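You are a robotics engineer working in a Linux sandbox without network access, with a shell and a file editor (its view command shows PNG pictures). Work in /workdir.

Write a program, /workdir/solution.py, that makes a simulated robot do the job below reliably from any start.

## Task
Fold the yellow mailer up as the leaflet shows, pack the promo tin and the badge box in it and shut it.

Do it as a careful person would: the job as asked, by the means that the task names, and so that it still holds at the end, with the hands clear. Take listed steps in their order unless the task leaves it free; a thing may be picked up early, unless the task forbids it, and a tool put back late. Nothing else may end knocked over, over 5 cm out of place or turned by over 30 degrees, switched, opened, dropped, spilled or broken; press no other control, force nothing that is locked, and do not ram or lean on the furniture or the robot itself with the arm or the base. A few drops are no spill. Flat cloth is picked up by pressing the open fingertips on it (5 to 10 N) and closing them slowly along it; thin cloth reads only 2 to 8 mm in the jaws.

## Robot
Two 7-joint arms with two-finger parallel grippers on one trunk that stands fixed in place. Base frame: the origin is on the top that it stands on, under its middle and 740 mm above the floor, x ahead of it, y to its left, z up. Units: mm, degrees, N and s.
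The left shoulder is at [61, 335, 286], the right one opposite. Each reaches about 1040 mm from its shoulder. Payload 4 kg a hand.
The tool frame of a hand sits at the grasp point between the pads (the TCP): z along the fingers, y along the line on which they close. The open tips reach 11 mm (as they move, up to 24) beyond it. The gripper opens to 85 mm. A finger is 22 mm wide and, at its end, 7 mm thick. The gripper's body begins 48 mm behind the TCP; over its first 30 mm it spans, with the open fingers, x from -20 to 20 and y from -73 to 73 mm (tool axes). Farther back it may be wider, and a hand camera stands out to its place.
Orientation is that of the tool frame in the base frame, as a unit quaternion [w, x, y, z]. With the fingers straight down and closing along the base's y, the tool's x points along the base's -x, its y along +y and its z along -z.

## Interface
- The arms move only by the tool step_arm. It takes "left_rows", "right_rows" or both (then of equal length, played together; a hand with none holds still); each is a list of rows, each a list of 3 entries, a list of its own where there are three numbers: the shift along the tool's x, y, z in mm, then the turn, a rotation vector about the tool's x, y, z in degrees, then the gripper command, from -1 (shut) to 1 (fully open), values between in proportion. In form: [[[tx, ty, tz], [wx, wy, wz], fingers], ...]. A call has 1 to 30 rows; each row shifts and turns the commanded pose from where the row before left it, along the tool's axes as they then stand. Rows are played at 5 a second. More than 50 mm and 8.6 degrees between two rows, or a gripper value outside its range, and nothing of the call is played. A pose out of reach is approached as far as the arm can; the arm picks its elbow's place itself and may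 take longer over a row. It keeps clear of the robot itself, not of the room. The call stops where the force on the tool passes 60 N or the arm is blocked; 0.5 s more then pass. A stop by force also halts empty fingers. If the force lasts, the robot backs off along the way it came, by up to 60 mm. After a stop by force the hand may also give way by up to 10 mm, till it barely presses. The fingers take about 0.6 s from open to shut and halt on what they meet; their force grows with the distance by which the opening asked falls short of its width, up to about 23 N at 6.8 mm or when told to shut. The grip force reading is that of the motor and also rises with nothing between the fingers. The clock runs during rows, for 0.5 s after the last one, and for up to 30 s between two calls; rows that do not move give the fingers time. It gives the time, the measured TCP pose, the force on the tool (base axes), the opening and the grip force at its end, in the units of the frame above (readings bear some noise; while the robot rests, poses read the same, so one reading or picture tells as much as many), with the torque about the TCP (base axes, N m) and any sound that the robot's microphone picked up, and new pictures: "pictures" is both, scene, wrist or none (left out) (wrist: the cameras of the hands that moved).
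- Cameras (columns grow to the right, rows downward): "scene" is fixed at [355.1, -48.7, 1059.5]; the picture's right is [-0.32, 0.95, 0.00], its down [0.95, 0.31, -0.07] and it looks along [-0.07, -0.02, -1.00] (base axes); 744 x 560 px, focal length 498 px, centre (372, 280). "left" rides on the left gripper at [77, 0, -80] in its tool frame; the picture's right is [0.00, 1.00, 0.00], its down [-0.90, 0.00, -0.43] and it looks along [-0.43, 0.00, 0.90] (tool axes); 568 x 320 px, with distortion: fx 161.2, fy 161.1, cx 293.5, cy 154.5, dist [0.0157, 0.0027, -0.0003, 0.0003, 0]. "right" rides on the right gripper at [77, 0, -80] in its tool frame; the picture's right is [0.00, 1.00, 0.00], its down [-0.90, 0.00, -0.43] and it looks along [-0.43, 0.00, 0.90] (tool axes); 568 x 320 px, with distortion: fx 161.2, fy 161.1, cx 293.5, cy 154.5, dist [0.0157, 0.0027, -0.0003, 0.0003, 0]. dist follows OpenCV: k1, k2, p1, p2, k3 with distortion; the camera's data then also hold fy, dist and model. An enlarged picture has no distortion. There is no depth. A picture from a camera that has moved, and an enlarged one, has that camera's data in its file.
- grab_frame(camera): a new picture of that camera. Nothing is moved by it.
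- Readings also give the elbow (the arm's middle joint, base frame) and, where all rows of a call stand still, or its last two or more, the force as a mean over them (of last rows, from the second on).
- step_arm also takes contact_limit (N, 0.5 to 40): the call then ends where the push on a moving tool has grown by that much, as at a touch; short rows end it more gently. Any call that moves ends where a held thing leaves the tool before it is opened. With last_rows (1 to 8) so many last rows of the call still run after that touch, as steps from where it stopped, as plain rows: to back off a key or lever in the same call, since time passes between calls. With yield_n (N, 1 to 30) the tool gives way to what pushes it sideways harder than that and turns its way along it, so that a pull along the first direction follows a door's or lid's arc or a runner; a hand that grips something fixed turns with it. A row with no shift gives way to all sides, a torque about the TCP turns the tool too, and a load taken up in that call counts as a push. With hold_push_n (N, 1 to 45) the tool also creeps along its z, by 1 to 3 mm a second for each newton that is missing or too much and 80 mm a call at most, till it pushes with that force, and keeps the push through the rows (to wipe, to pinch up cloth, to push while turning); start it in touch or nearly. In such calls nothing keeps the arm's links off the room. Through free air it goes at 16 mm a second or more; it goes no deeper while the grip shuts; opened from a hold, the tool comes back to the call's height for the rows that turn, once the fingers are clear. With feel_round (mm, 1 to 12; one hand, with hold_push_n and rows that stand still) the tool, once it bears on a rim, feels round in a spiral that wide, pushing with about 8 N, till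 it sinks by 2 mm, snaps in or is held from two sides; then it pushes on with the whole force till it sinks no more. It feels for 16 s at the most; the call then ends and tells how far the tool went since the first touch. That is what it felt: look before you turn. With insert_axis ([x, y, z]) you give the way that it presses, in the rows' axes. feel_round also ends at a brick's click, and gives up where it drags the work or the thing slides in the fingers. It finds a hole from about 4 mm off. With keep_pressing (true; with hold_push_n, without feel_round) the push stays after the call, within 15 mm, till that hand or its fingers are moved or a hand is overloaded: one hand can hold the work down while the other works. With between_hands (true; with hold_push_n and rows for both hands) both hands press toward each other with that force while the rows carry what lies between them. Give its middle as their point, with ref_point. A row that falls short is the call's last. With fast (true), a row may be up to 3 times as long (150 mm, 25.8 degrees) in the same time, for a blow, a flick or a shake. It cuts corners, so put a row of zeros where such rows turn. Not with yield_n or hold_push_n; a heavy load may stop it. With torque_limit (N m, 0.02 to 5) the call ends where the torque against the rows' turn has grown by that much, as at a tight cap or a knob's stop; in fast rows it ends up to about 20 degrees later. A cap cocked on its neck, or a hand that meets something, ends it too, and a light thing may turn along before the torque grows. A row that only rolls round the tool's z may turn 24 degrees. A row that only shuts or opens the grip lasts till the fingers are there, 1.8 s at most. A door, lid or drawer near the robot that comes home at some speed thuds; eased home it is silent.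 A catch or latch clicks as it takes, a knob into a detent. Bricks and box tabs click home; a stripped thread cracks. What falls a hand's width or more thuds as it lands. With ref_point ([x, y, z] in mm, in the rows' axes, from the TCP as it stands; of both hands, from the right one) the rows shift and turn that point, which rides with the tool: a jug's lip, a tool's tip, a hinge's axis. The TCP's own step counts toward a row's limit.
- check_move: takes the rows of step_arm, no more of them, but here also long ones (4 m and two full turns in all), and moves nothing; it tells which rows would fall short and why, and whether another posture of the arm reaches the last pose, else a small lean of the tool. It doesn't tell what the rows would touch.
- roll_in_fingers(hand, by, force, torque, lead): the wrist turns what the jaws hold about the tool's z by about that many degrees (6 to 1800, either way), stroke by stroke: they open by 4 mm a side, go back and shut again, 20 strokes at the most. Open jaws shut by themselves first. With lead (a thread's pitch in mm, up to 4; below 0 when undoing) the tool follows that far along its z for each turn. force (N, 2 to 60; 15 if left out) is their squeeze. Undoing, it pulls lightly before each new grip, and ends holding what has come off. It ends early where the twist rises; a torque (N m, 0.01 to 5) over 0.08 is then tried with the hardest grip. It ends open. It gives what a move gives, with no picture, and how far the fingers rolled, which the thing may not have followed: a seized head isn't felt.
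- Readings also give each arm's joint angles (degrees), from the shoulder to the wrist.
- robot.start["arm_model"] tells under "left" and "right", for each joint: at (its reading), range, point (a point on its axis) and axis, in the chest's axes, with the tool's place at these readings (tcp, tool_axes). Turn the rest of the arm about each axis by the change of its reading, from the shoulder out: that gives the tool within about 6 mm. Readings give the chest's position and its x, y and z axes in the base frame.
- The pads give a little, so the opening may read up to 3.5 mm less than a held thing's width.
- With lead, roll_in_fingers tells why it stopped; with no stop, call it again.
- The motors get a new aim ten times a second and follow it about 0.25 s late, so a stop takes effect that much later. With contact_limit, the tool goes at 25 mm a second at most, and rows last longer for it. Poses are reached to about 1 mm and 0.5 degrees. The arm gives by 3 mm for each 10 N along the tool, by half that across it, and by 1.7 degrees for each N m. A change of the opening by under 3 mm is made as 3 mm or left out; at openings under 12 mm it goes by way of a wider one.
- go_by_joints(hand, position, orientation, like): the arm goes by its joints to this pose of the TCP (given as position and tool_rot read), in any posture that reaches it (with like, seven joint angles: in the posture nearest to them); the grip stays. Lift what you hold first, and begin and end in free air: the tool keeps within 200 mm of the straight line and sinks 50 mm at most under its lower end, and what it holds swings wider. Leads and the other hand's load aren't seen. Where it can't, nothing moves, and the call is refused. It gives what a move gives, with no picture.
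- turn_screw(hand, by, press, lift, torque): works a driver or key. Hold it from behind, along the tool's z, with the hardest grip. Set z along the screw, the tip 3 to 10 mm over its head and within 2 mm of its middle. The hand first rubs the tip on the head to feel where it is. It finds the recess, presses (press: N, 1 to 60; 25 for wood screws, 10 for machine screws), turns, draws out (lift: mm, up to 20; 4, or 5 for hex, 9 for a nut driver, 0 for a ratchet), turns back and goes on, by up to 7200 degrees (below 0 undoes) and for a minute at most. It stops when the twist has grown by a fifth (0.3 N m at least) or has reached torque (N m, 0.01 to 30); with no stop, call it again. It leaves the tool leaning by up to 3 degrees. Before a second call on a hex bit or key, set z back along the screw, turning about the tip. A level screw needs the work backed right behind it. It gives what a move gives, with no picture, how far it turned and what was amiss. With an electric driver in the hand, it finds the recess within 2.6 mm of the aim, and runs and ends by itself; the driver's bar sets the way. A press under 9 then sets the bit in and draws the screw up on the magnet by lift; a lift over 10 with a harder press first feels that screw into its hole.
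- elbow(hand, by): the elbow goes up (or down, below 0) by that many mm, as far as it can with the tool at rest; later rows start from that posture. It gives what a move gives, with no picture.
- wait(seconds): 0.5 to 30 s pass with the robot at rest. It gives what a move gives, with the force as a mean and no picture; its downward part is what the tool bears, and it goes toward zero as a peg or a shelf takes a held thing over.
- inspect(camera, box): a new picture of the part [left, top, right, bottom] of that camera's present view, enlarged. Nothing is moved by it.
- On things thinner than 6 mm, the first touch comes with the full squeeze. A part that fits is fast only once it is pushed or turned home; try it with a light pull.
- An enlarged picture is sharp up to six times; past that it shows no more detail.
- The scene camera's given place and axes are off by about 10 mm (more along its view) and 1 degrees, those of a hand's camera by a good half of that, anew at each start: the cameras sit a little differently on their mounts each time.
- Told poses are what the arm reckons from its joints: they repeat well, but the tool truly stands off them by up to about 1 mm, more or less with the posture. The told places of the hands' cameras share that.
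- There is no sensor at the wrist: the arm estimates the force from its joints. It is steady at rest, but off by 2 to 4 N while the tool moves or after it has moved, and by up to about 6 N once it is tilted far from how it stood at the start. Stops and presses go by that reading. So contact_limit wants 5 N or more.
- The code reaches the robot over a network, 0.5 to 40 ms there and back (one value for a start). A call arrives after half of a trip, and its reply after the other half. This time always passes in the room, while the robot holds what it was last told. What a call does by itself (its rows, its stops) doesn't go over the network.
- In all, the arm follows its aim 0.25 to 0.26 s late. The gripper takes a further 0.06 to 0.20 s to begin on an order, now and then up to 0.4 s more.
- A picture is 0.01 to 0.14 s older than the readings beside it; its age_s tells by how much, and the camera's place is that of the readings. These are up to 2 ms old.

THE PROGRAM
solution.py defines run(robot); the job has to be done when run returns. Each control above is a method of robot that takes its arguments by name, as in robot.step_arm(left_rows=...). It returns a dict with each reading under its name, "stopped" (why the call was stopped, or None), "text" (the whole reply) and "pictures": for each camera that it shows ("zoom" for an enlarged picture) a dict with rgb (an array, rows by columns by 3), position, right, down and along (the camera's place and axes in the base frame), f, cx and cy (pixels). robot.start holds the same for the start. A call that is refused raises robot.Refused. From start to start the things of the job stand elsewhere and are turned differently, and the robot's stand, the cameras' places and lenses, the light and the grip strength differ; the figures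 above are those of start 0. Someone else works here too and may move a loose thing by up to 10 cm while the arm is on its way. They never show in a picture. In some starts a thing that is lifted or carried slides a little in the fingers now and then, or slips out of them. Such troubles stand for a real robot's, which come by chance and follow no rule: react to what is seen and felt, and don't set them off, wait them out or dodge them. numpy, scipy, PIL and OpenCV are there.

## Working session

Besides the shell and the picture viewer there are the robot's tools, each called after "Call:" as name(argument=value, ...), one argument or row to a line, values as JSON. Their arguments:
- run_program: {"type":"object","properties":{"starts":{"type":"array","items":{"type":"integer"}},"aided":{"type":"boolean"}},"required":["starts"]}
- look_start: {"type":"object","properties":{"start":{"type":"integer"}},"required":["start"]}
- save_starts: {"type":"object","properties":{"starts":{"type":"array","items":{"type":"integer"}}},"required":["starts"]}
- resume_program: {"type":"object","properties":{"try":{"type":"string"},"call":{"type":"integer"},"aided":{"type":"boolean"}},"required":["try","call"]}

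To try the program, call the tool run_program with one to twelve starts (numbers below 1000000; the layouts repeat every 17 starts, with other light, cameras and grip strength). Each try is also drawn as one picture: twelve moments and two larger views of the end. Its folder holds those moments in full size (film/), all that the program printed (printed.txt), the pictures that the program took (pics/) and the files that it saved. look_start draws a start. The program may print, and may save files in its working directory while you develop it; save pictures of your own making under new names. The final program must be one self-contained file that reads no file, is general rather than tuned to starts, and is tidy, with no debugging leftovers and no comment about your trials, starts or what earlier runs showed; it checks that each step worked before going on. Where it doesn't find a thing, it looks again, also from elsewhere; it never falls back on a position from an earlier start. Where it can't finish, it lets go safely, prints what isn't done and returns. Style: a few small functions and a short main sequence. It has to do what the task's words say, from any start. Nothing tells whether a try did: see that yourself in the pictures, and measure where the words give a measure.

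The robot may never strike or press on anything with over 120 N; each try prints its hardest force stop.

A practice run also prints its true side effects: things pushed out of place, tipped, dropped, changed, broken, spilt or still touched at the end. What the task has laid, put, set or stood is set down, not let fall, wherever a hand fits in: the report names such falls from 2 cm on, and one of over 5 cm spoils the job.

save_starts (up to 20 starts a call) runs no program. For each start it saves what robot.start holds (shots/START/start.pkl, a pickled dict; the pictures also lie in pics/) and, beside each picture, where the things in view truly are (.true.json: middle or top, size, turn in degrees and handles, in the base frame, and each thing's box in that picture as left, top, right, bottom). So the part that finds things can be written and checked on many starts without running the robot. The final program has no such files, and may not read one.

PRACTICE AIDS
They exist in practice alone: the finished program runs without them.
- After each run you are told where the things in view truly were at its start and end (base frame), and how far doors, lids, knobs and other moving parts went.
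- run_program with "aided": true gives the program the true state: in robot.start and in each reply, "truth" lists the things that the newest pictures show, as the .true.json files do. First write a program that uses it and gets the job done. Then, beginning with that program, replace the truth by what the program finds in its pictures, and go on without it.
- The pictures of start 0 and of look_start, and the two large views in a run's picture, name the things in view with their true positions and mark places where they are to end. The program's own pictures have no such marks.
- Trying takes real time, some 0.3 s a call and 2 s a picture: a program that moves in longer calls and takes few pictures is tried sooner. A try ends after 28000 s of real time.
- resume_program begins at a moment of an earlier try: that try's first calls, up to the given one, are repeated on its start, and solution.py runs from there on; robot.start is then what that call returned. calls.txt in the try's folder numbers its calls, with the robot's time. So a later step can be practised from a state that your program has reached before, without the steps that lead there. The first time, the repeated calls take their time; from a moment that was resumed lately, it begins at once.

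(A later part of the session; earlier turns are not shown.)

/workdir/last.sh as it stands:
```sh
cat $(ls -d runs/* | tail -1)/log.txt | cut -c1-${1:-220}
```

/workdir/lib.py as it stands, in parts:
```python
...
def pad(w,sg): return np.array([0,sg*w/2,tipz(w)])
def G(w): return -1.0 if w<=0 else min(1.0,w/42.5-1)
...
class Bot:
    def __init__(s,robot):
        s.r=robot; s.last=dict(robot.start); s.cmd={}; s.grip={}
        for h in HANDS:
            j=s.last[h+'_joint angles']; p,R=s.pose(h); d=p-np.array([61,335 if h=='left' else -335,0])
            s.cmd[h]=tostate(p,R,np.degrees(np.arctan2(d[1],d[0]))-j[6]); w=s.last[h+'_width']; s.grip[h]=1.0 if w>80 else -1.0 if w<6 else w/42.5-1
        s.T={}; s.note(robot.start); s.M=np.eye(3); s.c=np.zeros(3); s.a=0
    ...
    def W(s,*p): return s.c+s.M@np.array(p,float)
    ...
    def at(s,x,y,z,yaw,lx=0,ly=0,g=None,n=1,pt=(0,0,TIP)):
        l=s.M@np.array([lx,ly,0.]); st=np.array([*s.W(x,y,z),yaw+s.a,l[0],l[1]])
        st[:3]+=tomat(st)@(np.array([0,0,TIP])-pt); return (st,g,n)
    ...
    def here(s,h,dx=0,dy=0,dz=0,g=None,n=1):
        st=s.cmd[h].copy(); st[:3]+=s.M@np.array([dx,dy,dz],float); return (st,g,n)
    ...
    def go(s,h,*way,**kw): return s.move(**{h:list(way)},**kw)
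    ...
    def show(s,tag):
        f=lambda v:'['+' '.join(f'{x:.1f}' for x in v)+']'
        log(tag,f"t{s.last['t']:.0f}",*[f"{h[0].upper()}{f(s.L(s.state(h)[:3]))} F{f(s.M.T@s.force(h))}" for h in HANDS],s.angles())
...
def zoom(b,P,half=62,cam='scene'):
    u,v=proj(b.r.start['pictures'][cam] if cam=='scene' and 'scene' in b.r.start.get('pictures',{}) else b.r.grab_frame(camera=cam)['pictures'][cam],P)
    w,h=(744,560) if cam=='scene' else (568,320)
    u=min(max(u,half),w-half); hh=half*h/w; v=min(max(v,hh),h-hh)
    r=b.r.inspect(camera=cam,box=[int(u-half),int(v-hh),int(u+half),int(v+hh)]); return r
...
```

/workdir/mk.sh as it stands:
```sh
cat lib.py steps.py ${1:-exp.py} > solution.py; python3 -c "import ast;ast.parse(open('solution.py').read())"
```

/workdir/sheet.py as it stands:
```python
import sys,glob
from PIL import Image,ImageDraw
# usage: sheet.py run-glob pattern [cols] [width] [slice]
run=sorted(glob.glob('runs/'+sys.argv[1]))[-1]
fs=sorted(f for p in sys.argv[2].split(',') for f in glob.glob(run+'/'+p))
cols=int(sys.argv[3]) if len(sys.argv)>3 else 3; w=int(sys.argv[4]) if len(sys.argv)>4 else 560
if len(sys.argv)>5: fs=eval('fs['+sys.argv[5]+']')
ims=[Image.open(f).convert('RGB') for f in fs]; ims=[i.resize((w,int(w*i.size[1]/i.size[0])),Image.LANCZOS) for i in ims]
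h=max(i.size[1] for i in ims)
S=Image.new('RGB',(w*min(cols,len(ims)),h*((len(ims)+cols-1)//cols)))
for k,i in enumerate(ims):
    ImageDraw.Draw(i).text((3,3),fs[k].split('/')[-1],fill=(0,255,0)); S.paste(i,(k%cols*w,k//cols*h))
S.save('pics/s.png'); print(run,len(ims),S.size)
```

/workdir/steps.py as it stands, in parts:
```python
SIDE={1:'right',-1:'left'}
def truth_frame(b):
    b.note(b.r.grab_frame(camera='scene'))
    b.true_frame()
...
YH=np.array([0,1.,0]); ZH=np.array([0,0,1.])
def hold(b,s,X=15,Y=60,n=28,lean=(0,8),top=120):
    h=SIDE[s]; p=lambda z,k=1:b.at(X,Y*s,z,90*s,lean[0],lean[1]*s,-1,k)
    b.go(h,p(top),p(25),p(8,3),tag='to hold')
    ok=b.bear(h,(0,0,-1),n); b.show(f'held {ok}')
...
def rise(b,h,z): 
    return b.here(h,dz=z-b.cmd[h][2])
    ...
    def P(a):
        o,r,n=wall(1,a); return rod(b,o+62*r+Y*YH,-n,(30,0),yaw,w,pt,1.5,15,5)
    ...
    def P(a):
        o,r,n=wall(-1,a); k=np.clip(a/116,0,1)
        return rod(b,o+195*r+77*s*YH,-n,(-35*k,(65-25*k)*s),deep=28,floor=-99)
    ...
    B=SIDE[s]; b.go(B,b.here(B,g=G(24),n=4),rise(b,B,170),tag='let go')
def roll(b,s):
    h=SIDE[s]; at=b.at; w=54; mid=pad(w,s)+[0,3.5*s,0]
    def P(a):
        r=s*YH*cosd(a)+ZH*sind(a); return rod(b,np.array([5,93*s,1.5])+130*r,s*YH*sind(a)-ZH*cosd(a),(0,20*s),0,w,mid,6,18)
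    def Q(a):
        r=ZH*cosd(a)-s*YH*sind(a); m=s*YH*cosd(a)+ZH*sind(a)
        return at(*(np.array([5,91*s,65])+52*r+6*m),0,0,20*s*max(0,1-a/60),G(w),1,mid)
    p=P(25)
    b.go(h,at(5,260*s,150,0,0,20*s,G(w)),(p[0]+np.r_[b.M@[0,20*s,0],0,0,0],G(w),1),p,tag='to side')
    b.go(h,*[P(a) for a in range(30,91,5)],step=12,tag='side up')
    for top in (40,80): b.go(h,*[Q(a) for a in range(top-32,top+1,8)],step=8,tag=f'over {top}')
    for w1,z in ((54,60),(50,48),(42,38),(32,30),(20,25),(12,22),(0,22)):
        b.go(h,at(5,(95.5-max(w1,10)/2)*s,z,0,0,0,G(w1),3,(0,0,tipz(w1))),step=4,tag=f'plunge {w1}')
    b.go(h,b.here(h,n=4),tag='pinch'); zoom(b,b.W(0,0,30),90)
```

Call:
resume_program(
  try="024_start3",
  call=78,
  aided=true,
)

```text
start 3: the program ran to its end; ended at 293 s after 62 calls; force stops 0; side effects: mailer left front ear is still touched; mailer left back ear is still touched; mailer left dust is still touched; picture: runs/026_start3/film.png
truly, at the start (base frame, mm): yellow mailer middle [228.0, -77.0, 2.0], turned 103.0 degrees; promo tin middle [152.0, 239.0, 10.0], turned -137.0 degrees; yellow mailer inside top [224.0, -78.0, 3.0], turned 103.0 degrees; badge box middle [205.0, -372.0, 10.0], turned -47.0 degrees; yellow mailer right front ear middle [288.0, 57.0, 2.0], turned to -0.0 degrees (shut 90.0, open 0.0); yellow mailer front wall middle [316.0, -56.0, 2.0], turned to 0.0 degrees (shut 90.0, open 0.0); yellow mailer left front ear middle [342.0, -169.0, 2.0], turned to -0.0 degrees (shut 90.0, open 0.0); yellow mailer right outer wall middle [199.0, 45.0, 2.0], turned to -0.0 degrees (shut 90.0, open 0.0); yellow mailer right wall top middle [191.0, 79.0, 2.0], turned to 0.0 degrees (shut 90.0, open 0.0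); yellow mailer right inner wall middle [183.0, 112.0, 2.0], turned to 0.0 degrees (shut 90.0, open 0.0); yellow mailer left inner wall middle [273.0, -266.0, 2.0], turned to 0.0 degrees (shut 90.0, open 0.0); yellow mailer left outer wall middle [257.0, -198.0, 2.0], turned to -0.0 degrees (shut 90.0, open 0.0); yellow mailer left wall top middle [265.0, -232.0, 2.0], turned to 0.0 degrees (shut 90.0, open 0.0); yellow mailer right back ear middle [114.0, 15.0, 2.0], turned to 0.0 degrees (shut 90.0, open 0.0); yellow mailer back wall middle [140.0, -98.0, 2.0], turned to -0.0 degrees (shut 90.0, open 0.0)
truly, at the end (base frame, mm): yellow mailer middle [315.0, -64.0, 2.0], turned -88.0 degrees; promo tin middle [152.0, 239.0, 10.0], turned -137.0 degrees; yellow mailer inside top [319.0, -64.0, 3.0], turned -88.0 degrees; badge box middle [205.0, -372.0, 10.0], turned -47.0 degrees; yellow mailer left back ear middle [344.0, 27.0, 31.0], turned to 90.0 degrees (shut 90.0, open 0.0); yellow mailer left front ear middle [281.0, 25.0, 31.0], turned to 89.5 degrees (shut 90.0, open 0.0); yellow mailer left outer wall middle [311.0, 55.0, 20.0], turned to 35.7 degrees (shut 90.0, open 0.0); yellow mailer left wall top middle [310.0, 84.0, 40.0], turned to -0.5 degrees (shut 90.0, open 0.0); yellow mailer left inner wall middle [310.0, 103.0, 69.0], turned to 23.0 degrees (shut 90.0, open 0.0); yellow mailer left lid wing middle [373.0, 44.0, 122.0], turned to -1.5 degrees (shut 90.0, open 0.0); yellow mailer back wall middle [373.0, -62.0, 33.0], turned to 92.3 degrees (shut 90.0, open 0.0); yellow mailer front wall middle [258.0, -66.0, 33.0], turned to 92.3 degrees (shut 90.0, open 0.0); yellow mailer lid middle [376.0, -62.0, 122.0], turned to -6.6 degrees (shut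 90.0, open 0.0); yellow mailer tuck flap middle [382.0, -61.0, 207.0], turned to 0.6 degrees (shut 90.0, open 0.0); yellow mailer right lid wing middle [380.0, -167.0, 123.0], turned to -0.6 degrees (shut 90.0, open 0.0); yellow mailer right inner wall middle [320.0, -221.0, 77.0], turned to 22.2 degrees (shut 90.0, open 0.0)
truly, parts that move: yellow mailer right front ear turns from 90 (shut) to 0 (open) degrees: -0 at the start, -0 to 108.2 on the way, 87.4 at the end; yellow mailer front wall turns from 90 (shut) to 0 (open) degrees: 0 at the start, 0 to 92.3 on the way, 92.3 at the end; yellow mailer left front ear turns from 90 (shut) to 0 (open) degrees: -0 at the start, -0 to 108.4 on the way, 89.5 at the end; yellow mailer right outer wall turns from 90 (shut) to 0 (open) degrees: -0 at the start, -0.1 to 101.6 on the way, 42.3 at the end; yellow mailer right wall top turns from 90 (shut) to 0 (open) degrees: 0 at the start, -0.2 to 9.5 on the way, 1.3 at the end; yellow mailer right inner wall turns from 90 (shut) to 0 (open) degrees: 0 at the start, 0 to 51 on the way, 22.2 at the end; yellow mailer left inner wall turns from 90 (shut) to 0 (open) degrees: 0 at the start, 0 to 50.6 on the way, 23 at the end; yellow mailer left outer wall turns from 90 (shut) to 0 (open) degrees: -0 at the start, -0.1 to 101.9 on the way, 35.7 at the end
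```

```bash
cd /workdir; sh last.sh 330; python3 sheet.py '*' 'pics/*zoom.png' 2 744
```

```text
{'left': array([ 266.11778353,   60.29005596,   99.45553066, -177.92929363,
         -0.52250253,    9.86050735]), 'right': array([ 3.02084765e+02, -1.23945694e+02,  3.62181022e+00,  2.71787808e+02,
       -2.02986213e-01, -7.79310561e+00])} [21.3, 33.7, -16.2, 135.2, 19.0, 8.0, -141.4] [47.4, 16.4, 1.7, 129.9, -15.4, 27.0, 145.5]
to side t180 L[-0.2 -216.0 3.8] F[-1.6 -0.4 0.1] w30.0 ([2.1 0.6 26.9])   bw=39 fw=50 lbe=83 lfe=87 rbe=75 rfe=79 M[0,0,2|0|0]
edge t187 L[-0.3 -207.6 2.1] F[-1.5 -9.3 5.0] R[16.0 60.5 3.7] F[2.0 0.7 26.8] bw=39 fw=50 lbe=83 lfe=87 rbe=75 rfe=79 M[0,0,2|0|0]
curl t191 L[-0.1 -180.6 58.1] F[0.8 -9.1 9.4] w31.6 ([1.8 1.1 26.5])   bw=39 fw=50 lbe=83 lfe=87 liw=51 lwt=6 rbe=75 rfe=79 M[0,0,2|0|0]
under t192 L[0.6 -249.2 8.2] F[-0.4 -0.7 0.7] ([1.7 1.1 26.5])   bw=39 fw=50 lbe=83 lfe=87 liw=20 rbe=75 rfe=79 M[0,0,2|0|0]
raise t196 L[-0.3 -186.3 54.9] F[0.2 -1.4 -0.3] ([1.8 1.2 26.9])   bw=39 fw=50 lbe=83 lfe=87 liw=37 low=19 lwt=8 rbe=75 rfe=79 M[0,0,2|0|0]
side up t199 L[-0.3 -46.3 89.1] F[-1.2 -1.1 2.3] ([1.8 1.2 26.6])   bw=39 fw=50 lbe=105 lfe=108 liw=41 low=102 lwt=10 rbe=75 rfe=79 M[0,0,2|0|0]
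back t201 L[0.2 -167.1 77.2] F[-1.4 -0.2 -0.1] ([1.7 1.3 26.6])   bw=39 fw=50 lbe=83 lfe=87 liw=22 low=48 lwt=1 rbe=75 rfe=79 M[0,0,2|0|0]
off t203 L[-0.7 -229.5 179.8] F[-1.0 -1.3 0.5] ([1.9 1.2 26.4])   bw=39 fw=50 lbe=83 lfe=87 liw=22 low=48 lwt=1 rbe=75 rfe=79 M[0,0,2|0|0]
to hold t215 L[14.5 -60.1 7.7] F[-1.6 -1.6 2.7] ([1.7 1.3 26.7])   bw=39 fw=50 lbe=83 lfe=87 liw=42 low=32 lwt=8 rbe=75 rfe=79 M[0,0,2|0|0]
held True t219 L[14.1 -59.9 3.7] F[-0.2 -3.1 29.1] R[15.7 60.8 3.7] F[1.7 1.4 26.5] bw=39 fw=50 lbe=83 lfe=87 liw=47 low=27 lwt=10 rbe=75 rfe=79 M[0,0,2|0|0]
to side t232 ([-0.0 -3.2 29.2]) R[2.6 216.8 2.5] F[-1.4 0.4 0.9] w30.0   bw=39 fw=50 lbe=83 lfe=87 liw=47 low=27 lwt=10 rbe=75 rfe=79 M[0,0,2|0|0]
edge t238 L[14.0 -59.5 3.7] F[-0.0 -3.0 29.2] R[1.9 207.7 2.2] F[-0.0 8.2 3.0] bw=39 fw=50 lbe=83 lfe=87 liw=47 low=27 lwt=10 rbe=75 rfe=79 M[0,1,2|0|0]
curl t242 ([0.2 -3.0 29.1]) R[1.8 180.4 58.0] F[2.3 11.7 9.6] w31.6   bw=39 fw=50 lbe=83 lfe=87 liw=47 low=27 lwt=10 rbe=75 rfe=79 riw=51 rwt=6 M[0,0,2|0|0]
under t243 ([0.1 -2.9 29.3]) R[2.6 251.2 6.9] F[-0.8 0.4 -0.4]   bw=39 fw=50 lbe=83 lfe=87 liw=47 low=27 lwt=10 rfe=79 riw=21 M[0,0,2|0|0]
raise t247 ([0.1 -2.8 29.3]) R[1.3 187.7 53.5] F[-0.2 1.9 -2.0]   bw=39 fw=50 lbe=83 lfe=87 liw=47 low=27 lwt=10 rbe=75 rfe=79 riw=37 row=18 rwt=8 M[0,1,2|0|0]
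side up t250 ([0.1 -2.9 29.2]) R[0.5 47.3 88.2] F[0.4 0.4 0.6]   bw=39 fw=51 lbe=83 lfe=87 liw=47 low=27 lwt=10 rbe=105 rfe=108 riw=42 row=102 rwt=10 M[0,1,2|0|0]
back t252 ([0.1 -3.3 29.4]) R[1.2 168.3 75.8] F[-0.5 0.7 -1.0]   bw=39 fw=51 lbe=83 lfe=87 liw=47 low=27 lwt=10 rbe=75 rfe=79 riw=22 row=48 rwt=1 M[0,1,2|0|0]
off t255 ([-0.0 -3.2 29.1]) R[0.4 231.4 178.9] F[0.6 -0.1 -1.4]   bw=39 fw=51 lbe=83 lfe=87 liw=47 low=27 lwt=10 rfe=79 riw=22 row=48 rwt=1 M[0,1,2|0|0]
over front t266 ([0.3 -2.9 29.4]) R[81.7 49.8 25.1] F[0.2 0.8 0.7] w64.4   bw=39 fw=51 lbe=83 lfe=87 liw=47 low=27 lwt=10 rbe=75 rfe=79 riw=22 row=48 rwt=1 M[0,1,2|0|0]
grip front t270 ([0.0 -2.6 28.6]) R[59.6 51.1 31.6] F[-0.4 3.0 4.9] w3.1   bw=39 fw=90 lbe=83 lfe=87 liw=23 low=36 rbe=75 rfe=86 riw=22 row=44 rwt=1 M[0,1,2|0|0]
over ear t273 L[-64.4 -92.6 73.0] F[-1.0 0.1 1.1] w17.9 ([0.5 1.7 5.5])   bw=39 fw=90 lbe=83 lfe=87 liw=23 low=36 rfe=86 riw=22 row=44 rwt=1 M[0,1,2|0|0]
on ear 7.3 t278 L[-65.0 -92.3 65.7] F[-0.6 -1.7 13.0] R[59.8 50.6 31.4] F[0.1 1.0 1.9] bw=34 fw=90 lbe=83 lfe=87 liw=23 low=36 rfe=86 riw=22 row=44 rwt=1 M[1,1,2|0|0]
erect t281 L[-29.2 -89.9 64.9] F[-0.3 -1.0 6.9] w18.3   fw=90 lbe=86 lfe=87 liw=23 low=36 rbe=75 rfe=86 riw=22 row=44 rwt=1 M[1,1,2|0|0]
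erect t282 L[-8.9 -89.7 54.6] F[-0.6 -1.1 5.3] w18.3 ([0.4 1.6 5.4])   bw=87 fw=90 lbe=87 lfe=87 liw=23 low=36 rbe=82 rfe=86 row=42 rwt=1 M[1,1,2|0|0]
seat t284 L[-4.0 -88.8 51.4] F[-0.0 -0.8 9.9] w18.3 ([0.5 1.5 5.4])   bw=91 fw=90 lbe=88 lfe=87 liw=23 llw=-1 low=36 rbe=87 rfe=86 row=42 rwt=1 M[1,1,2|0|0]
braced t290 L[-5.1 -87.0 47.4] F[-0.3 -1.4 21.5] R[58.9 50.5 31.1] F[-1.2 1.7 6.8] bw=92 fw=91 lbe=90 lfe=90 liw=23 llw=-2 low=36 rbe=88 rfe=87 row=42 rwt=1 M[1,1,2|0|0]
let go t293 ([0.2 -0.9 19.3]) R[59.0 51.1 168.5] F[-0.7 0.0 -2.4] w24.2   bw=92 fw=92 lbe=90 lfe=90 liw=23 llw=-2 low=36 lid=-7 riw=22 rlw=-1 tf=1 M[1,1,2|0|0]
runs/026_start3 2 (1488, 560)
```

View /workdir/pics/s.png

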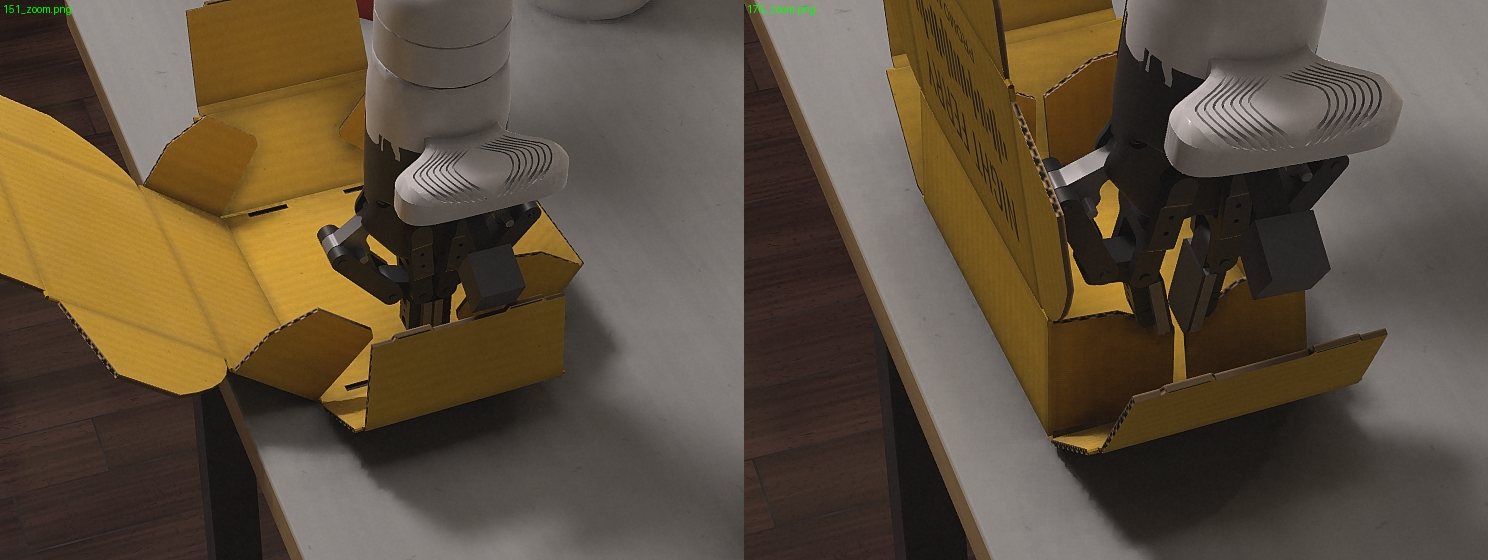

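```bash
cd /workdir
python3 - <<'E'
s=open('steps.py').read()
a=s.index('def roll')
s=s[:a]+'''ROLL=((178,78,60,25),(150,88,60,20),(120,98,60,14),(90,102,60,8),(62,97,60,3),(46,82,60,0),(39,66,62,0),(42,50,56,0),(50,36,46,0),(62,24,34,0),(74,16,22,0),(80,14,16,0))
def roll(b,s,each=False):
    h=SIDE[s]; P=lambda y,z,w,out,n=1:b.at(8,y*s,z,0,3,out*s,G(w),n,pad(w,s))
    b.go(h,rise(b,h,170),P(200,170,60,25),P(200,78,60,25),P(*ROLL[0]),tag='to side')
    if each:
        for p in ROLL[1:]: b.go(h,P(*p,2),step=6,tag=f'roll {p}')
    else: b.go(h,*[P(*p,2) for p in ROLL[1:]],step=6,tag='roll')
    b.go(h,b.at(8,89.7*s,13,0,3,0,-1,6),tag='pinch'); zoom(b,b.W(0,0,30),90)
'''
s=s.replace('''def hold(b,s,X=15,Y=60,n=28,lean=(0,8),top=120):
    h=SIDE[s]; p=lambda z,k=1:b.at(X,Y*s,z,90*s,''','''def hold(b,s,X=0,Y=62,n=28,lean=(0,9),top=150):
    h=SIDE[s]; p=lambda z,k=1:b.at(X,Y*s,z,0,''')
open('steps.py','w').write(s)
s=open('lib.py').read()
s=s.replace("np.degrees(np.arctan2(d[1],d[0]))-j[6])","np.degrees(np.arctan2(d[1],d[0]))-j[6]*(1 if h=='left' else -1))")
open('lib.py','w').write(s)
E
cat > exp.py <<'E'
def run(robot):
    b=Bot(robot); s=1; truth_frame(b)
    roll(b,s,True); h=SIDE[s]; b.go(h,b.here(h,g=G(25),n=5),tag='open'); b.go(h,rise(b,h,150),b.at(50,250,170,0),tag='up'); zoom(b,b.W(0,0,30),90); truth_frame(b); b.show('end')
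E
sh mk.sh; tail -2 runs/026_start3/calls.txt
```

```text
139 293.2 s grab_frame
140 293.3 s inspect
```

Call:
resume_program(
  try="026_start3",
  call=138,
  aided=true,
)

```text
start 3: the program ran to its end; ended at 326 s after 22 calls; force stops 0; side effects: mailer left front ear is still touched; mailer left back ear is still touched; mailer left dust is still touched; picture: runs/027_start3/film.png
truly, at the start (base frame, mm): yellow mailer middle [228.0, -77.0, 2.0], turned 103.0 degrees; promo tin middle [152.0, 239.0, 10.0], turned -137.0 degrees; yellow mailer inside top [224.0, -78.0, 3.0], turned 103.0 degrees; badge box middle [205.0, -372.0, 10.0], turned -47.0 degrees; yellow mailer right front ear middle [288.0, 57.0, 2.0], turned to -0.0 degrees (shut 90.0, open 0.0); yellow mailer front wall middle [316.0, -56.0, 2.0], turned to 0.0 degrees (shut 90.0, open 0.0); yellow mailer left front ear middle [342.0, -169.0, 2.0], turned to -0.0 degrees (shut 90.0, open 0.0); yellow mailer right outer wall middle [199.0, 45.0, 2.0], turned to -0.0 degrees (shut 90.0, open 0.0); yellow mailer right wall top middle [191.0, 79.0, 2.0], turned to 0.0 degrees (shut 90.0, open 0.0); yellow mailer right inner wall middle [183.0, 112.0, 2.0], turned to 0.0 degrees (shut 90.0, open 0.0); yellow mailer left inner wall middle [273.0, -266.0, 2.0], turned to 0.0 degrees (shut 90.0, open 0.0); yellow mailer left outer wall middle [257.0, -198.0, 2.0], turned to -0.0 degrees (shut 90.0, open 0.0); yellow mailer left wall top middle [265.0, -232.0, 2.0], turned to 0.0 degrees (shut 90.0, open 0.0); yellow mailer right back ear middle [114.0, 15.0, 2.0], turned to 0.0 degrees (shut 90.0, open 0.0); yellow mailer back wall middle [140.0, -98.0, 2.0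], turned to -0.0 degrees (shut 90.0, open 0.0)
truly, at the end (base frame, mm): yellow mailer middle [316.0, -65.0, 4.0], turned -88.0 degrees; promo tin middle [152.0, 239.0, 10.0], turned -137.0 degrees; yellow mailer inside top [320.0, -65.0, 6.0], turned -88.0 degrees; badge box middle [205.0, -372.0, 10.0], turned -47.0 degrees; yellow mailer left back ear middle [344.0, 27.0, 31.0], turned to 91.1 degrees (shut 90.0, open 0.0); yellow mailer left front ear middle [281.0, 25.0, 31.0], turned to 90.2 degrees (shut 90.0, open 0.0); yellow mailer left outer wall middle [312.0, 55.0, 19.0], turned to 36.2 degrees (shut 90.0, open 0.0); yellow mailer left wall top middle [311.0, 83.0, 39.0], turned to -0.4 degrees (shut 90.0, open 0.0); yellow mailer left inner wall middle [310.0, 103.0, 67.0], turned to 23.0 degrees (shut 90.0, open 0.0); yellow mailer left lid wing middle [373.0, 46.0, 122.0], turned to -1.6 degrees (shut 90.0, open 0.0); yellow mailer back wall middle [374.0, -62.0, 36.0], turned to 91.8 degrees (shut 90.0, open 0.0); yellow mailer front wall middle [258.0, -66.0, 36.0], turned to 91.8 degrees (shut 90.0, open 0.0); yellow mailer lid middle [376.0, -59.0, 125.0], turned to -5.3 degrees (shut 90.0, open 0.0); yellow mailer right inner wall middle [318.0, -135.0, 63.0], turned to 94.2 degrees (shut 90.0, open 0.0); yellow mailer tuck flap middle [381.0, -56.0, 210.0], turned to 0.6 degrees (shut 90.0, open 0.0); yellow mailer right back ear middle [351.0, -153.0, 37.0], turned to 89.2 degrees (shut 90.0, open 0.0)
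truly, parts that move: yellow mailer right front ear turns from 90 (shut) to 0 (open) degrees: -0 at the start, -0 to 108.2 on the way, 89.2 at the end; yellow mailer front wall turns from 90 (shut) to 0 (open) degrees: 0 at the start, 0 to 92.3 on the way, 91.8 at the end; yellow mailer left front ear turns from 90 (shut) to 0 (open) degrees: -0 at the start, -0 to 108.4 on the way, 90.2 at the end; yellow mailer right outer wall turns from 90 (shut) to 0 (open) degrees: -0 at the start, -0.1 to 101.6 on the way, 90.2 at the end; yellow mailer right wall top turns from 90 (shut) to 0 (open) degrees: 0 at the start, -0.2 to 54.4 on the way, 48.7 at the end; yellow mailer right inner wall turns from 90 (shut) to 0 (open) degrees: 0 at the start, 0 to 136.4 on the way, 94.2 at the end; yellow mailer left inner wall turns from 90 (shut) to 0 (open) degrees: 0 at the start, 0 to 50.6 on the way, 23 at the end; yellow mailer left outer wall turns from 90 (shut) to 0 (open) degrees: -0 at the start, -0.1 to 101.9 on the way, 36.2 at the end
```

```bash
cd /workdir; sh last.sh 330; rm -f pics/s.png; python3 sheet.py '*' 'pics/*zoom.png' 2 744
```

```text
to side t305 ([0.6 -1.1 18.9]) R[8.0 202.1 59.4] F[-0.0 1.8 -1.7] w60.1   bw=92 fw=92 lbe=90 lfe=89 liw=23 llw=-2 low=36 lid=-6 riw=22 row=42 rwt=1 M[0,0,2|0|0]
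roll (150, 88, 60, 20) t306 ([0.4 -1.0 18.6]) R[7.7 175.2 72.5] F[-0.4 0.2 -2.2] w60.1   bw=92 lbe=90 lfe=89 liw=23 llw=-2 low=36 rfe=88 riw=22 rlw=-1 row=56 rwt=1 M[0,0,2|0|0]
roll (120, 98, 60, 14) t308 ([0.6 -1.1 18.6]) R[6.8 147.1 85.3] F[-0.1 1.0 -1.6] w60.1   lbe=90 lfe=89 liw=23 llw=-2 low=36 rbe=89 rfe=89 riw=24 rlw=-1 row=72 rwt=2 M[0,0,2|0|0]
roll (90, 102, 60, 8) t309 ([0.5 -1.3 18.4]) R[7.5 118.3 93.1] F[1.4 2.9 -1.4] w59.7   lbe=90 lfe=89 liw=23 llw=-2 low=36 rbe=89 rfe=89 riw=29 rlw=-2 row=85 rwt=4 M[0,0,2|0|0]
roll (62, 97, 60, 3) t311 ([0.1 -1.3 18.2]) R[7.7 91.1 90.2] F[-0.0 2.0 -0.9] w60.5   lbe=90 lfe=89 liw=23 llw=-2 low=36 rbe=89 rfe=89 riw=48 rlw=-3 row=86 rwt=12 M[0,0,2|0|0]
roll (46, 82, 60, 0) t312 ([-0.2 -1.2 18.2]) R[7.6 75.1 76.6] F[0.5 3.6 0.6] w60.8   lbe=90 lfe=89 liw=23 llw=-2 low=36 rbe=90 rfe=90 riw=63 rlw=-4 row=90 rwt=13 M[0,0,2|0|0]
roll (39, 66, 62, 0) t313 ([-0.2 -1.1 18.0]) R[7.7 69.1 61.0] F[-0.5 1.8 1.6] w60.8   lbe=90 lfe=89 liw=23 llw=-2 low=36 rbe=90 rfe=90 riw=84 rlw=-3 row=90 rwt=13 M[0,0,2|0|0]
roll (42, 50, 56, 0) t314 ([0.7 -1.2 18.7]) R[7.6 68.5 46.3] F[-0.8 -0.5 3.1] w56.9   fw=92 lbe=90 lfe=89 liw=23 llw=-2 low=36 rbe=90 rfe=90 riw=101 row=90 rwt=12 M[0,0,2|0|0]
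roll (50, 36, 46, 0) t316 ([-0.0 -1.3 18.5]) R[8.1 71.7 33.4] F[-0.5 -0.4 1.4] w46.0   fw=92 lbe=90 lfe=90 liw=23 llw=-2 low=36 rbe=90 rfe=90 riw=119 row=90 rwt=12 M[0,0,2|0|0]
roll (62, 24, 34, 0) t317 ([-0.0 -1.4 18.6]) R[7.8 77.3 22.7] F[-0.6 -1.6 0.9] w34.3   fw=92 lbe=90 lfe=90 liw=23 llw=-2 low=36 rbe=90 rfe=90 riw=136 row=90 rwt=11 M[0,0,2|0|0]
roll (74, 16, 22, 0) t318 ([-0.1 -1.4 18.6]) R[7.8 82.1 17.3] F[0.4 -4.2 5.2] w23.0   fw=92 lbe=90 lfe=90 liw=23 llw=-2 low=36 rbe=90 rfe=90 riw=134 row=90 rwt=27 M[0,0,2|0|0]
roll (80, 14, 16, 0) t319 ([0.1 -1.3 18.8]) R[8.0 84.9 15.2] F[0.9 -3.1 5.6] w17.9   fw=92 lbe=90 lfe=90 liw=23 llw=-2 low=36 rbe=90 rfe=90 riw=129 row=90 rwt=40 M[0,0,2|0|0]
pinch t321 ([-0.1 -1.2 18.6]) R[8.1 89.0 12.9] F[1.0 -0.3 3.2] w10.1   fw=91 lbe=90 lfe=90 liw=23 llw=-2 low=36 rbe=90 rfe=90 riw=124 row=90 rwt=54 M[0,0,2|0|0]
open t323 ([-0.2 -1.3 18.2]) R[8.1 88.7 11.9] F[1.0 -2.9 0.3] w25.4   fw=91 lbe=90 lfe=90 liw=23 llw=-2 low=36 rbe=90 rfe=90 riw=121 row=90 rwt=49 M[0,0,2|0|0]
up t326 ([-0.2 -0.2 15.0]) R[50.5 250.0 168.2] F[-0.8 -0.4 0.1] w25.0   bw=92 fw=92 lbe=91 lfe=90 liw=23 llw=-2 low=36 lid=-5 rbe=89 rfe=89 riw=94 tf=1 M[-1,1,4|0|2]
end t326 L[-5.1 -89.8 44.8] F[-0.2 -0.2 15.0] R[51.4 249.0 168.2] F[-0.8 -0.4 0.1] bw=92 fw=92 lbe=91 lfe=90 liw=23 llw=-2 low=36 lid=-5 rbe=89 rfe=89 riw=94 tf=1 M[0,0,4|0|2]
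runs/027_start3 2 (1488, 560)
```

View /workdir/pics/s.png

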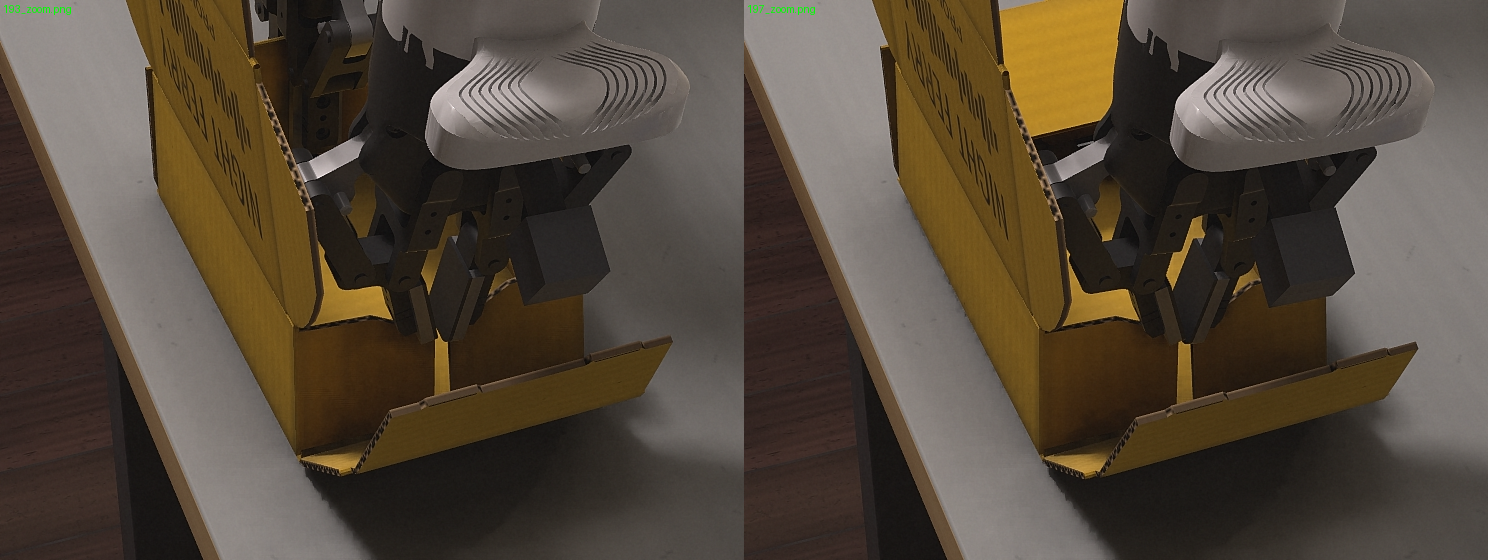

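```bash
cd /workdir
python3 - <<'E'
s=open('steps.py').read()
import re
s=re.sub(r'ROLL=.*','ROLL=((165,58,36,28),(137,77,36,20),(112,85,36,12),(89,82,36,5),(77,77,36,0),(72,67,36,0),(69,55,33,0),(66,44,33,0),(68,30,29,0),(76,17,22,0),(80,14,16,0))',s)
s=s.replace("P(200,170,60,25),P(200,78,60,25)","P(205,170,36,28),P(200,65,36,28)")
open('steps.py','w').write(s)
E
sh mk.sh
```

```text
(no output)
```

Call:
resume_program(
  try="026_start3",
  call=138,
  aided=true,
)

```text
start 3: the program ran to its end; ended at 336 s after 21 calls; force stops 0; side effects: mailer left front ear is still touched; mailer left back ear is still touched; picture: runs/028_start3/film.png
truly, at the start (base frame, mm): yellow mailer middle [228.0, -77.0, 2.0], turned 103.0 degrees; promo tin middle [152.0, 239.0, 10.0], turned -137.0 degrees; yellow mailer inside top [224.0, -78.0, 3.0], turned 103.0 degrees; badge box middle [205.0, -372.0, 10.0], turned -47.0 degrees; yellow mailer right front ear middle [288.0, 57.0, 2.0], turned to -0.0 degrees (shut 90.0, open 0.0); yellow mailer front wall middle [316.0, -56.0, 2.0], turned to 0.0 degrees (shut 90.0, open 0.0); yellow mailer left front ear middle [342.0, -169.0, 2.0], turned to -0.0 degrees (shut 90.0, open 0.0); yellow mailer right outer wall middle [199.0, 45.0, 2.0], turned to -0.0 degrees (shut 90.0, open 0.0); yellow mailer right wall top middle [191.0, 79.0, 2.0], turned to 0.0 degrees (shut 90.0, open 0.0); yellow mailer right inner wall middle [183.0, 112.0, 2.0], turned to 0.0 degrees (shut 90.0, open 0.0); yellow mailer left inner wall middle [273.0, -266.0, 2.0], turned to 0.0 degrees (shut 90.0, open 0.0); yellow mailer left outer wall middle [257.0, -198.0, 2.0], turned to -0.0 degrees (shut 90.0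, open 0.0); yellow mailer left wall top middle [265.0, -232.0, 2.0], turned to 0.0 degrees (shut 90.0, open 0.0); yellow mailer right back ear middle [114.0, 15.0, 2.0], turned to 0.0 degrees (shut 90.0, open 0.0); yellow mailer back wall middle [140.0, -98.0, 2.0], turned to -0.0 degrees (shut 90.0, open 0.0)
truly, at the end (base frame, mm): yellow mailer middle [315.0, -64.0, 2.0], turned -88.0 degrees; promo tin middle [152.0, 239.0, 10.0], turned -137.0 degrees; yellow mailer inside top [319.0, -64.0, 3.0], turned -88.0 degrees; badge box middle [205.0, -372.0, 10.0], turned -47.0 degrees; yellow mailer left back ear middle [347.0, 26.0, 33.0], turned to 91.7 degrees (shut 90.0, open 0.0); yellow mailer left front ear middle [279.0, 24.0, 33.0], turned to 90.8 degrees (shut 90.0, open 0.0); yellow mailer left outer wall middle [312.0, 54.0, 21.0], turned to 36.9 degrees (shut 90.0, open 0.0); yellow mailer left wall top middle [311.0, 82.0, 41.0], turned to -0.4 degrees (shut 90.0, open 0.0); yellow mailer left inner wall middle [310.0, 101.0, 70.0], turned to 23.0 degrees (shut 90.0, open 0.0); yellow mailer left lid wing middle [380.0, 43.0, 122.0], turned to -1.5 degrees (shut 90.0, open 0.0); yellow mailer back wall middle [376.0, -62.0, 33.0], turned to 86.8 degrees (shut 90.0, open 0.0); yellow mailer front wall middle [255.0, -66.0, 33.0], turned to 88.0 degrees (shut 90.0, open 0.0); yellow mailer lid middle [382.0, -62.0, 122.0], turned to -1.4 degrees (shut 90.0, open 0.0); yellow mailer tuck flap middle [389.0, -62.0, 207.0], turned to 0.6 degrees (shut 90.0, open 0.0); yellow mailer right inner wall middle [319.0, -188.0, 80.0], turned to 71.4 degrees (shut 90.0, open 0.0); yellow mailer right wall top middle [320.0, -202.0, 51.0], turned to 1.5 degrees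 (shut 90.0, open 0.0)
truly, parts that move: yellow mailer right front ear turns from 90 (shut) to 0 (open) degrees: -0 at the start, -0 to 89.9 on the way, 89 at the end; yellow mailer front wall turns from 90 (shut) to 0 (open) degrees: 0 at the start, 0 to 92.3 on the way, 88 at the end; yellow mailer left front ear turns from 90 (shut) to 0 (open) degrees: -0 at the start, -0 to 90.8 on the way, 90.8 at the end; yellow mailer right outer wall turns from 90 (shut) to 0 (open) degrees: -0 at the start, -0 to 90.4 on the way, 84.3 at the end; yellow mailer right wall top turns from 90 (shut) to 0 (open) degrees: 0 at the start, 0 to 13.8 on the way, 1.5 at the end; yellow mailer right inner wall turns from 90 (shut) to 0 (open) degrees: 0 at the start, 0 to 119.7 on the way, 71.4 at the end; yellow mailer left inner wall turns from 90 (shut) to 0 (open) degrees: 0 at the start, 0 to 23 on the way, 23 at the end; yellow mailer left outer wall turns from 90 (shut) to 0 (open) degrees: -0 at the start, -0 to 36.9 on the way, 36.9 at the end
```

```bash
cd /workdir; sh last.sh 330 | sed 's/lbe=.* low=3[0-9]//'; rm -f pics/s.png; python3 sheet.py '*' 'pics/*zoom.png' 2 744
```

```text
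to side t305 ([0.4 -0.9 18.6]) R[8.0 180.3 47.6] F[-0.0 2.5 -0.3] w35.9   bw=92  rbe=88 rfe=88 riw=31 row=39 rwt=4 M[0,0,2|0|0]
roll (137, 77, 36, 20) t307 ([0.6 -0.5 18.7]) R[8.3 153.5 69.3] F[0.8 2.8 -1.1] w35.9    rbe=89 rfe=89 riw=25 rlw=-1 row=61 rwt=3 M[0,0,2|0|0]
roll (112, 85, 36, 12) t308 ([0.5 -1.3 18.5]) R[7.7 128.8 80.1] F[1.1 2.2 -2.2] w35.5    rbe=89 rfe=89 riw=25 rlw=-1 row=78 rwt=3 M[0,0,2|0|0]
roll (89, 82, 36, 5) t309 ([0.3 -1.5 18.3]) R[8.1 107.7 78.7] F[1.6 4.7 -0.2] w35.9    rbe=89 rfe=89 riw=39 rlw=-3 row=86 rwt=9 M[0,0,2|0|0]
roll (77, 77, 36, 0) t310 ([-0.0 -0.9 17.6]) R[7.8 94.9 76.0] F[0.2 2.8 1.7] w37.4    rbe=90 rfe=90 riw=46 rlw=-4 row=90 rwt=12 M[0,0,2|0|0]
roll (72, 67, 36, 0) t312 ([-0.0 -1.0 17.8]) R[7.4 87.5 67.2] F[-1.2 -0.7 5.1] w40.6    rbe=90 rfe=90 riw=61 rlw=-4 row=90 rwt=14 M[0,0,2|0|0]
roll (69, 55, 33, 0) t314 ([0.3 -1.1 17.9]) R[6.8 83.8 55.1] F[-0.7 0.6 4.6] w37.4    rbe=89 rfe=90 riw=87 rlw=-2 row=86 rwt=10 M[0,0,2|0|0]
roll (66, 44, 33, 0) t315 ([0.2 -1.1 17.8]) R[6.8 81.3 45.6] F[-1.5 1.8 9.7] w41.7    rbe=90 rfe=90 riw=100 rlw=-2 row=87 rwt=7 M[0,0,2|0|0]
roll (68, 30, 29, 0) t317 ([-0.8 -0.4 4.8]) R[6.1 78.9 32.5] F[0.0 0.9 2.9] w46.4 in row 3 (right hand): the held thing left the tool; the comma  fw=90  rbe=89 rfe=90 riw=109 row=88 rwt=8 M[0,0,2|0|0]
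roll (76, 17, 22, 0) t318 R[7.3 85.6 19.0] F[1.6 0.1 3.9] w54.2 in row 3 (right hand): the held thing left the tool; the comma  fw=89  rbe=89 rfe=89 riw=119 row=84 rwt=9 M[0,0,2|0|0]
roll (80, 14, 16, 0) t320 ([0.1 -0.5 4.2]) R[6.8 87.8 14.2] F[0.1 -1.1 4.1] w61.2   fw=89  rbe=89 rfe=89 riw=119 row=84 rwt=9 M[0,0,2|0|0]
pinch t326 ([-0.0 -0.2 4.1]) R[6.9 89.0 13.3] F[-0.8 -2.1 4.0] w64.0   fw=89  rbe=89 rfe=89 riw=120 row=84 rwt=9 M[0,0,2|0|0]
open t333 ([0.0 0.1 4.2]) R[7.0 87.6 15.2] F[1.2 -1.9 3.5] w61.6   fw=89  rbe=89 rfe=89 riw=120 row=84 rwt=9 M[0,0,2|0|0]
up t336 ([-0.4 0.2 5.3]) R[50.0 250.6 168.9] F[-0.2 -1.3 -0.8] w25.0   bw=87 fw=88  lid=-1 riw=71 rwt=2 tf=1 M[0,0,2|0|0]
end t336 L[-6.3 -87.8 50.1] F[-0.4 0.2 5.3] R[50.0 250.6 168.9] F[-0.2 -1.3 -0.8] bw=87 fw=88  lid=-1 riw=71 rwt=2 tf=1 M[0,0,2|0|0]
runs/028_start3 2 (1488, 560)
```

```bash
cd /workdir
python3 - <<'E'
s=open('steps.py').read()
import re
s=re.sub(r'ROLL=.*','''BREAK=((165,58,28),(137,77,20),(112,85,12),(89,82,5),(80,79,0),(74,73,0),(71,66,0),(70,57,0))
def crease(b,s,each=False):
    h=SIDE[s]; P=lambda y,z,out:b.at(8,y*s,z,0,3,out*s,-1)
    b.go(h,rise(b,h,170),P(215,170,28),P(200,58,28),P(*BREAK[0]),tag='to side')
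    if each:
        for p in BREAK[1:]: b.go(h,P(*p),step=6,tag=f'break {p}')
    else: b.go(h,*[P(*p) for p in BREAK[1:]],step=6,tag='break')
    b.go(h,P(72,75,0),P(90,90,5),P(130,95,15),P(180,90,20),step=12,tag='back')
ROLL=((178,82,60,20),(150,88,60,20),(120,98,60,14),(90,100,60,8),(62,93,60,3),(46,80,60,0),(39,64,62,0),(42,48,56,0),(50,34,46,0),(62,23,34,0),(74,15,22,0),(80,13,16,0))''',s)
s=s.replace("b.go(h,rise(b,h,170),P(205,170,36,28),P(200,65,36,28),P(*ROLL[0]),tag='to side')","b.go(h,P(*ROLL[0],4),tag='to side')")
open('steps.py','w').write(s)
E
sed -i 's/roll(b,s,True);/crease(b,s,True); roll(b,s,True);/' exp.py; sh mk.sh
```

```text
(no output)
```

Call:
resume_program(
  try="026_start3",
  call=138,
  aided=true,
)

```text
start 3: the program ran to its end; ended at 340 s after 31 calls; force stops 0; side effects: mailer left inner is still touched; mailer left back ear is still touched; picture: runs/029_start3/film.png
truly, at the start (base frame, mm): yellow mailer middle [228.0, -77.0, 2.0], turned 103.0 degrees; promo tin middle [152.0, 239.0, 10.0], turned -137.0 degrees; yellow mailer inside top [224.0, -78.0, 3.0], turned 103.0 degrees; badge box middle [205.0, -372.0, 10.0], turned -47.0 degrees; yellow mailer right front ear middle [288.0, 57.0, 2.0], turned to -0.0 degrees (shut 90.0, open 0.0); yellow mailer front wall middle [316.0, -56.0, 2.0], turned to 0.0 degrees (shut 90.0, open 0.0); yellow mailer left front ear middle [342.0, -169.0, 2.0], turned to -0.0 degrees (shut 90.0, open 0.0); yellow mailer right outer wall middle [199.0, 45.0, 2.0], turned to -0.0 degrees (shut 90.0, open 0.0); yellow mailer right wall top middle [191.0, 79.0, 2.0], turned to 0.0 degrees (shut 90.0, open 0.0); yellow mailer right inner wall middle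 [183.0, 112.0, 2.0], turned to 0.0 degrees (shut 90.0, open 0.0); yellow mailer left inner wall middle [273.0, -266.0, 2.0], turned to 0.0 degrees (shut 90.0, open 0.0); yellow mailer left outer wall middle [257.0, -198.0, 2.0], turned to -0.0 degrees (shut 90.0, open 0.0); yellow mailer left wall top middle [265.0, -232.0, 2.0], turned to 0.0 degrees (shut 90.0, open 0.0); yellow mailer right back ear middle [114.0, 15.0, 2.0], turned to 0.0 degrees (shut 90.0, open 0.0); yellow mailer back wall middle [140.0, -98.0, 2.0], turned to -0.0 degrees (shut 90.0, open 0.0)
truly, at the end (base frame, mm): yellow mailer middle [371.0, -123.0, 17.0], turned -55.0 degrees; promo tin middle [152.0, 239.0, 10.0], turned -137.0 degrees; yellow mailer inside top [374.0, -120.0, 19.0], turned -55.0 degrees; badge box middle [205.0, -372.0, 10.0], turned -47.0 degrees; yellow mailer left inner wall middle [268.0, 23.0, 50.0], turned to 22.9 degrees (shut 90.0, open 0.0); yellow mailer left back ear middle [357.0, 6.0, 33.0], turned to 43.4 degrees (shut 90.0, open 0.0); yellow mailer left wall top middle [282.0, 2.0, 27.0], turned to -0.4 degrees (shut 90.0, open 0.0); yellow mailer left outer wall middle [301.0, -24.0, 14.0], turned to 32.1 degrees (shut 90.0, open 0.0); yellow mailer left lid wing middle [411.0, 53.0, 93.0], turned to -1.5 degrees (shut 90.0, open 0.0); yellow mailer left front ear middle [270.0, -72.0, 40.0], turned to 80.7 degrees (shut 90.0, open 0.0); yellow mailer back wall middle [432.0, -74.0, 42.0], turned to 52.2 degrees (shut 90.0, open 0.0); yellow mailer lid middle [470.0, -32.0, 111.0], turned to -0.8 degrees (shut 90.0, open 0.0); yellow mailer right front ear middle [378.0, -224.0, 72.0], turned to 79.5 degrees (shut 90.0, open 0.0); yellow mailer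 front wall middle [307.0, -163.0, 44.0], turned to 58.2 degrees (shut 90.0, open 0.0); yellow mailer right inner wall middle [425.0, -199.0, 106.0], turned to 45.3 degrees (shut 90.0, open 0.0); yellow mailer tuck flap middle [507.0, 8.0, 177.0], turned to 0.6 degrees (shut 90.0, open 0.0)
truly, parts that move: yellow mailer right front ear turns from 90 (shut) to 0 (open) degrees: -0 at the start, -0 to 90 on the way, 79.5 at the end; yellow mailer front wall turns from 90 (shut) to 0 (open) degrees: 0 at the start, 0 to 92.3 on the way, 58.2 at the end; yellow mailer left front ear turns from 90 (shut) to 0 (open) degrees: -0 at the start, -0 to 91.1 on the way, 80.7 at the end; yellow mailer right outer wall turns from 90 (shut) to 0 (open) degrees: -0 at the start, -0 to 90.4 on the way, 88.8 at the end; yellow mailer right wall top turns from 90 (shut) to 0 (open) degrees: 0 at the start, 0 to 98.3 on the way, 52.5 at the end; yellow mailer right inner wall turns from 90 (shut) to 0 (open) degrees: 0 at the start, 0 to 83.3 on the way, 45.3 at the end; yellow mailer left inner wall turns from 90 (shut) to 0 (open) degrees: 0 at the start, 0 to 23 on the way, 22.9 at the end; yellow mailer left outer wall turns from 90 (shut) to 0 (open) degrees: -0 at the start, -0 to 36.6 on the way, 32.1 at the end
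```

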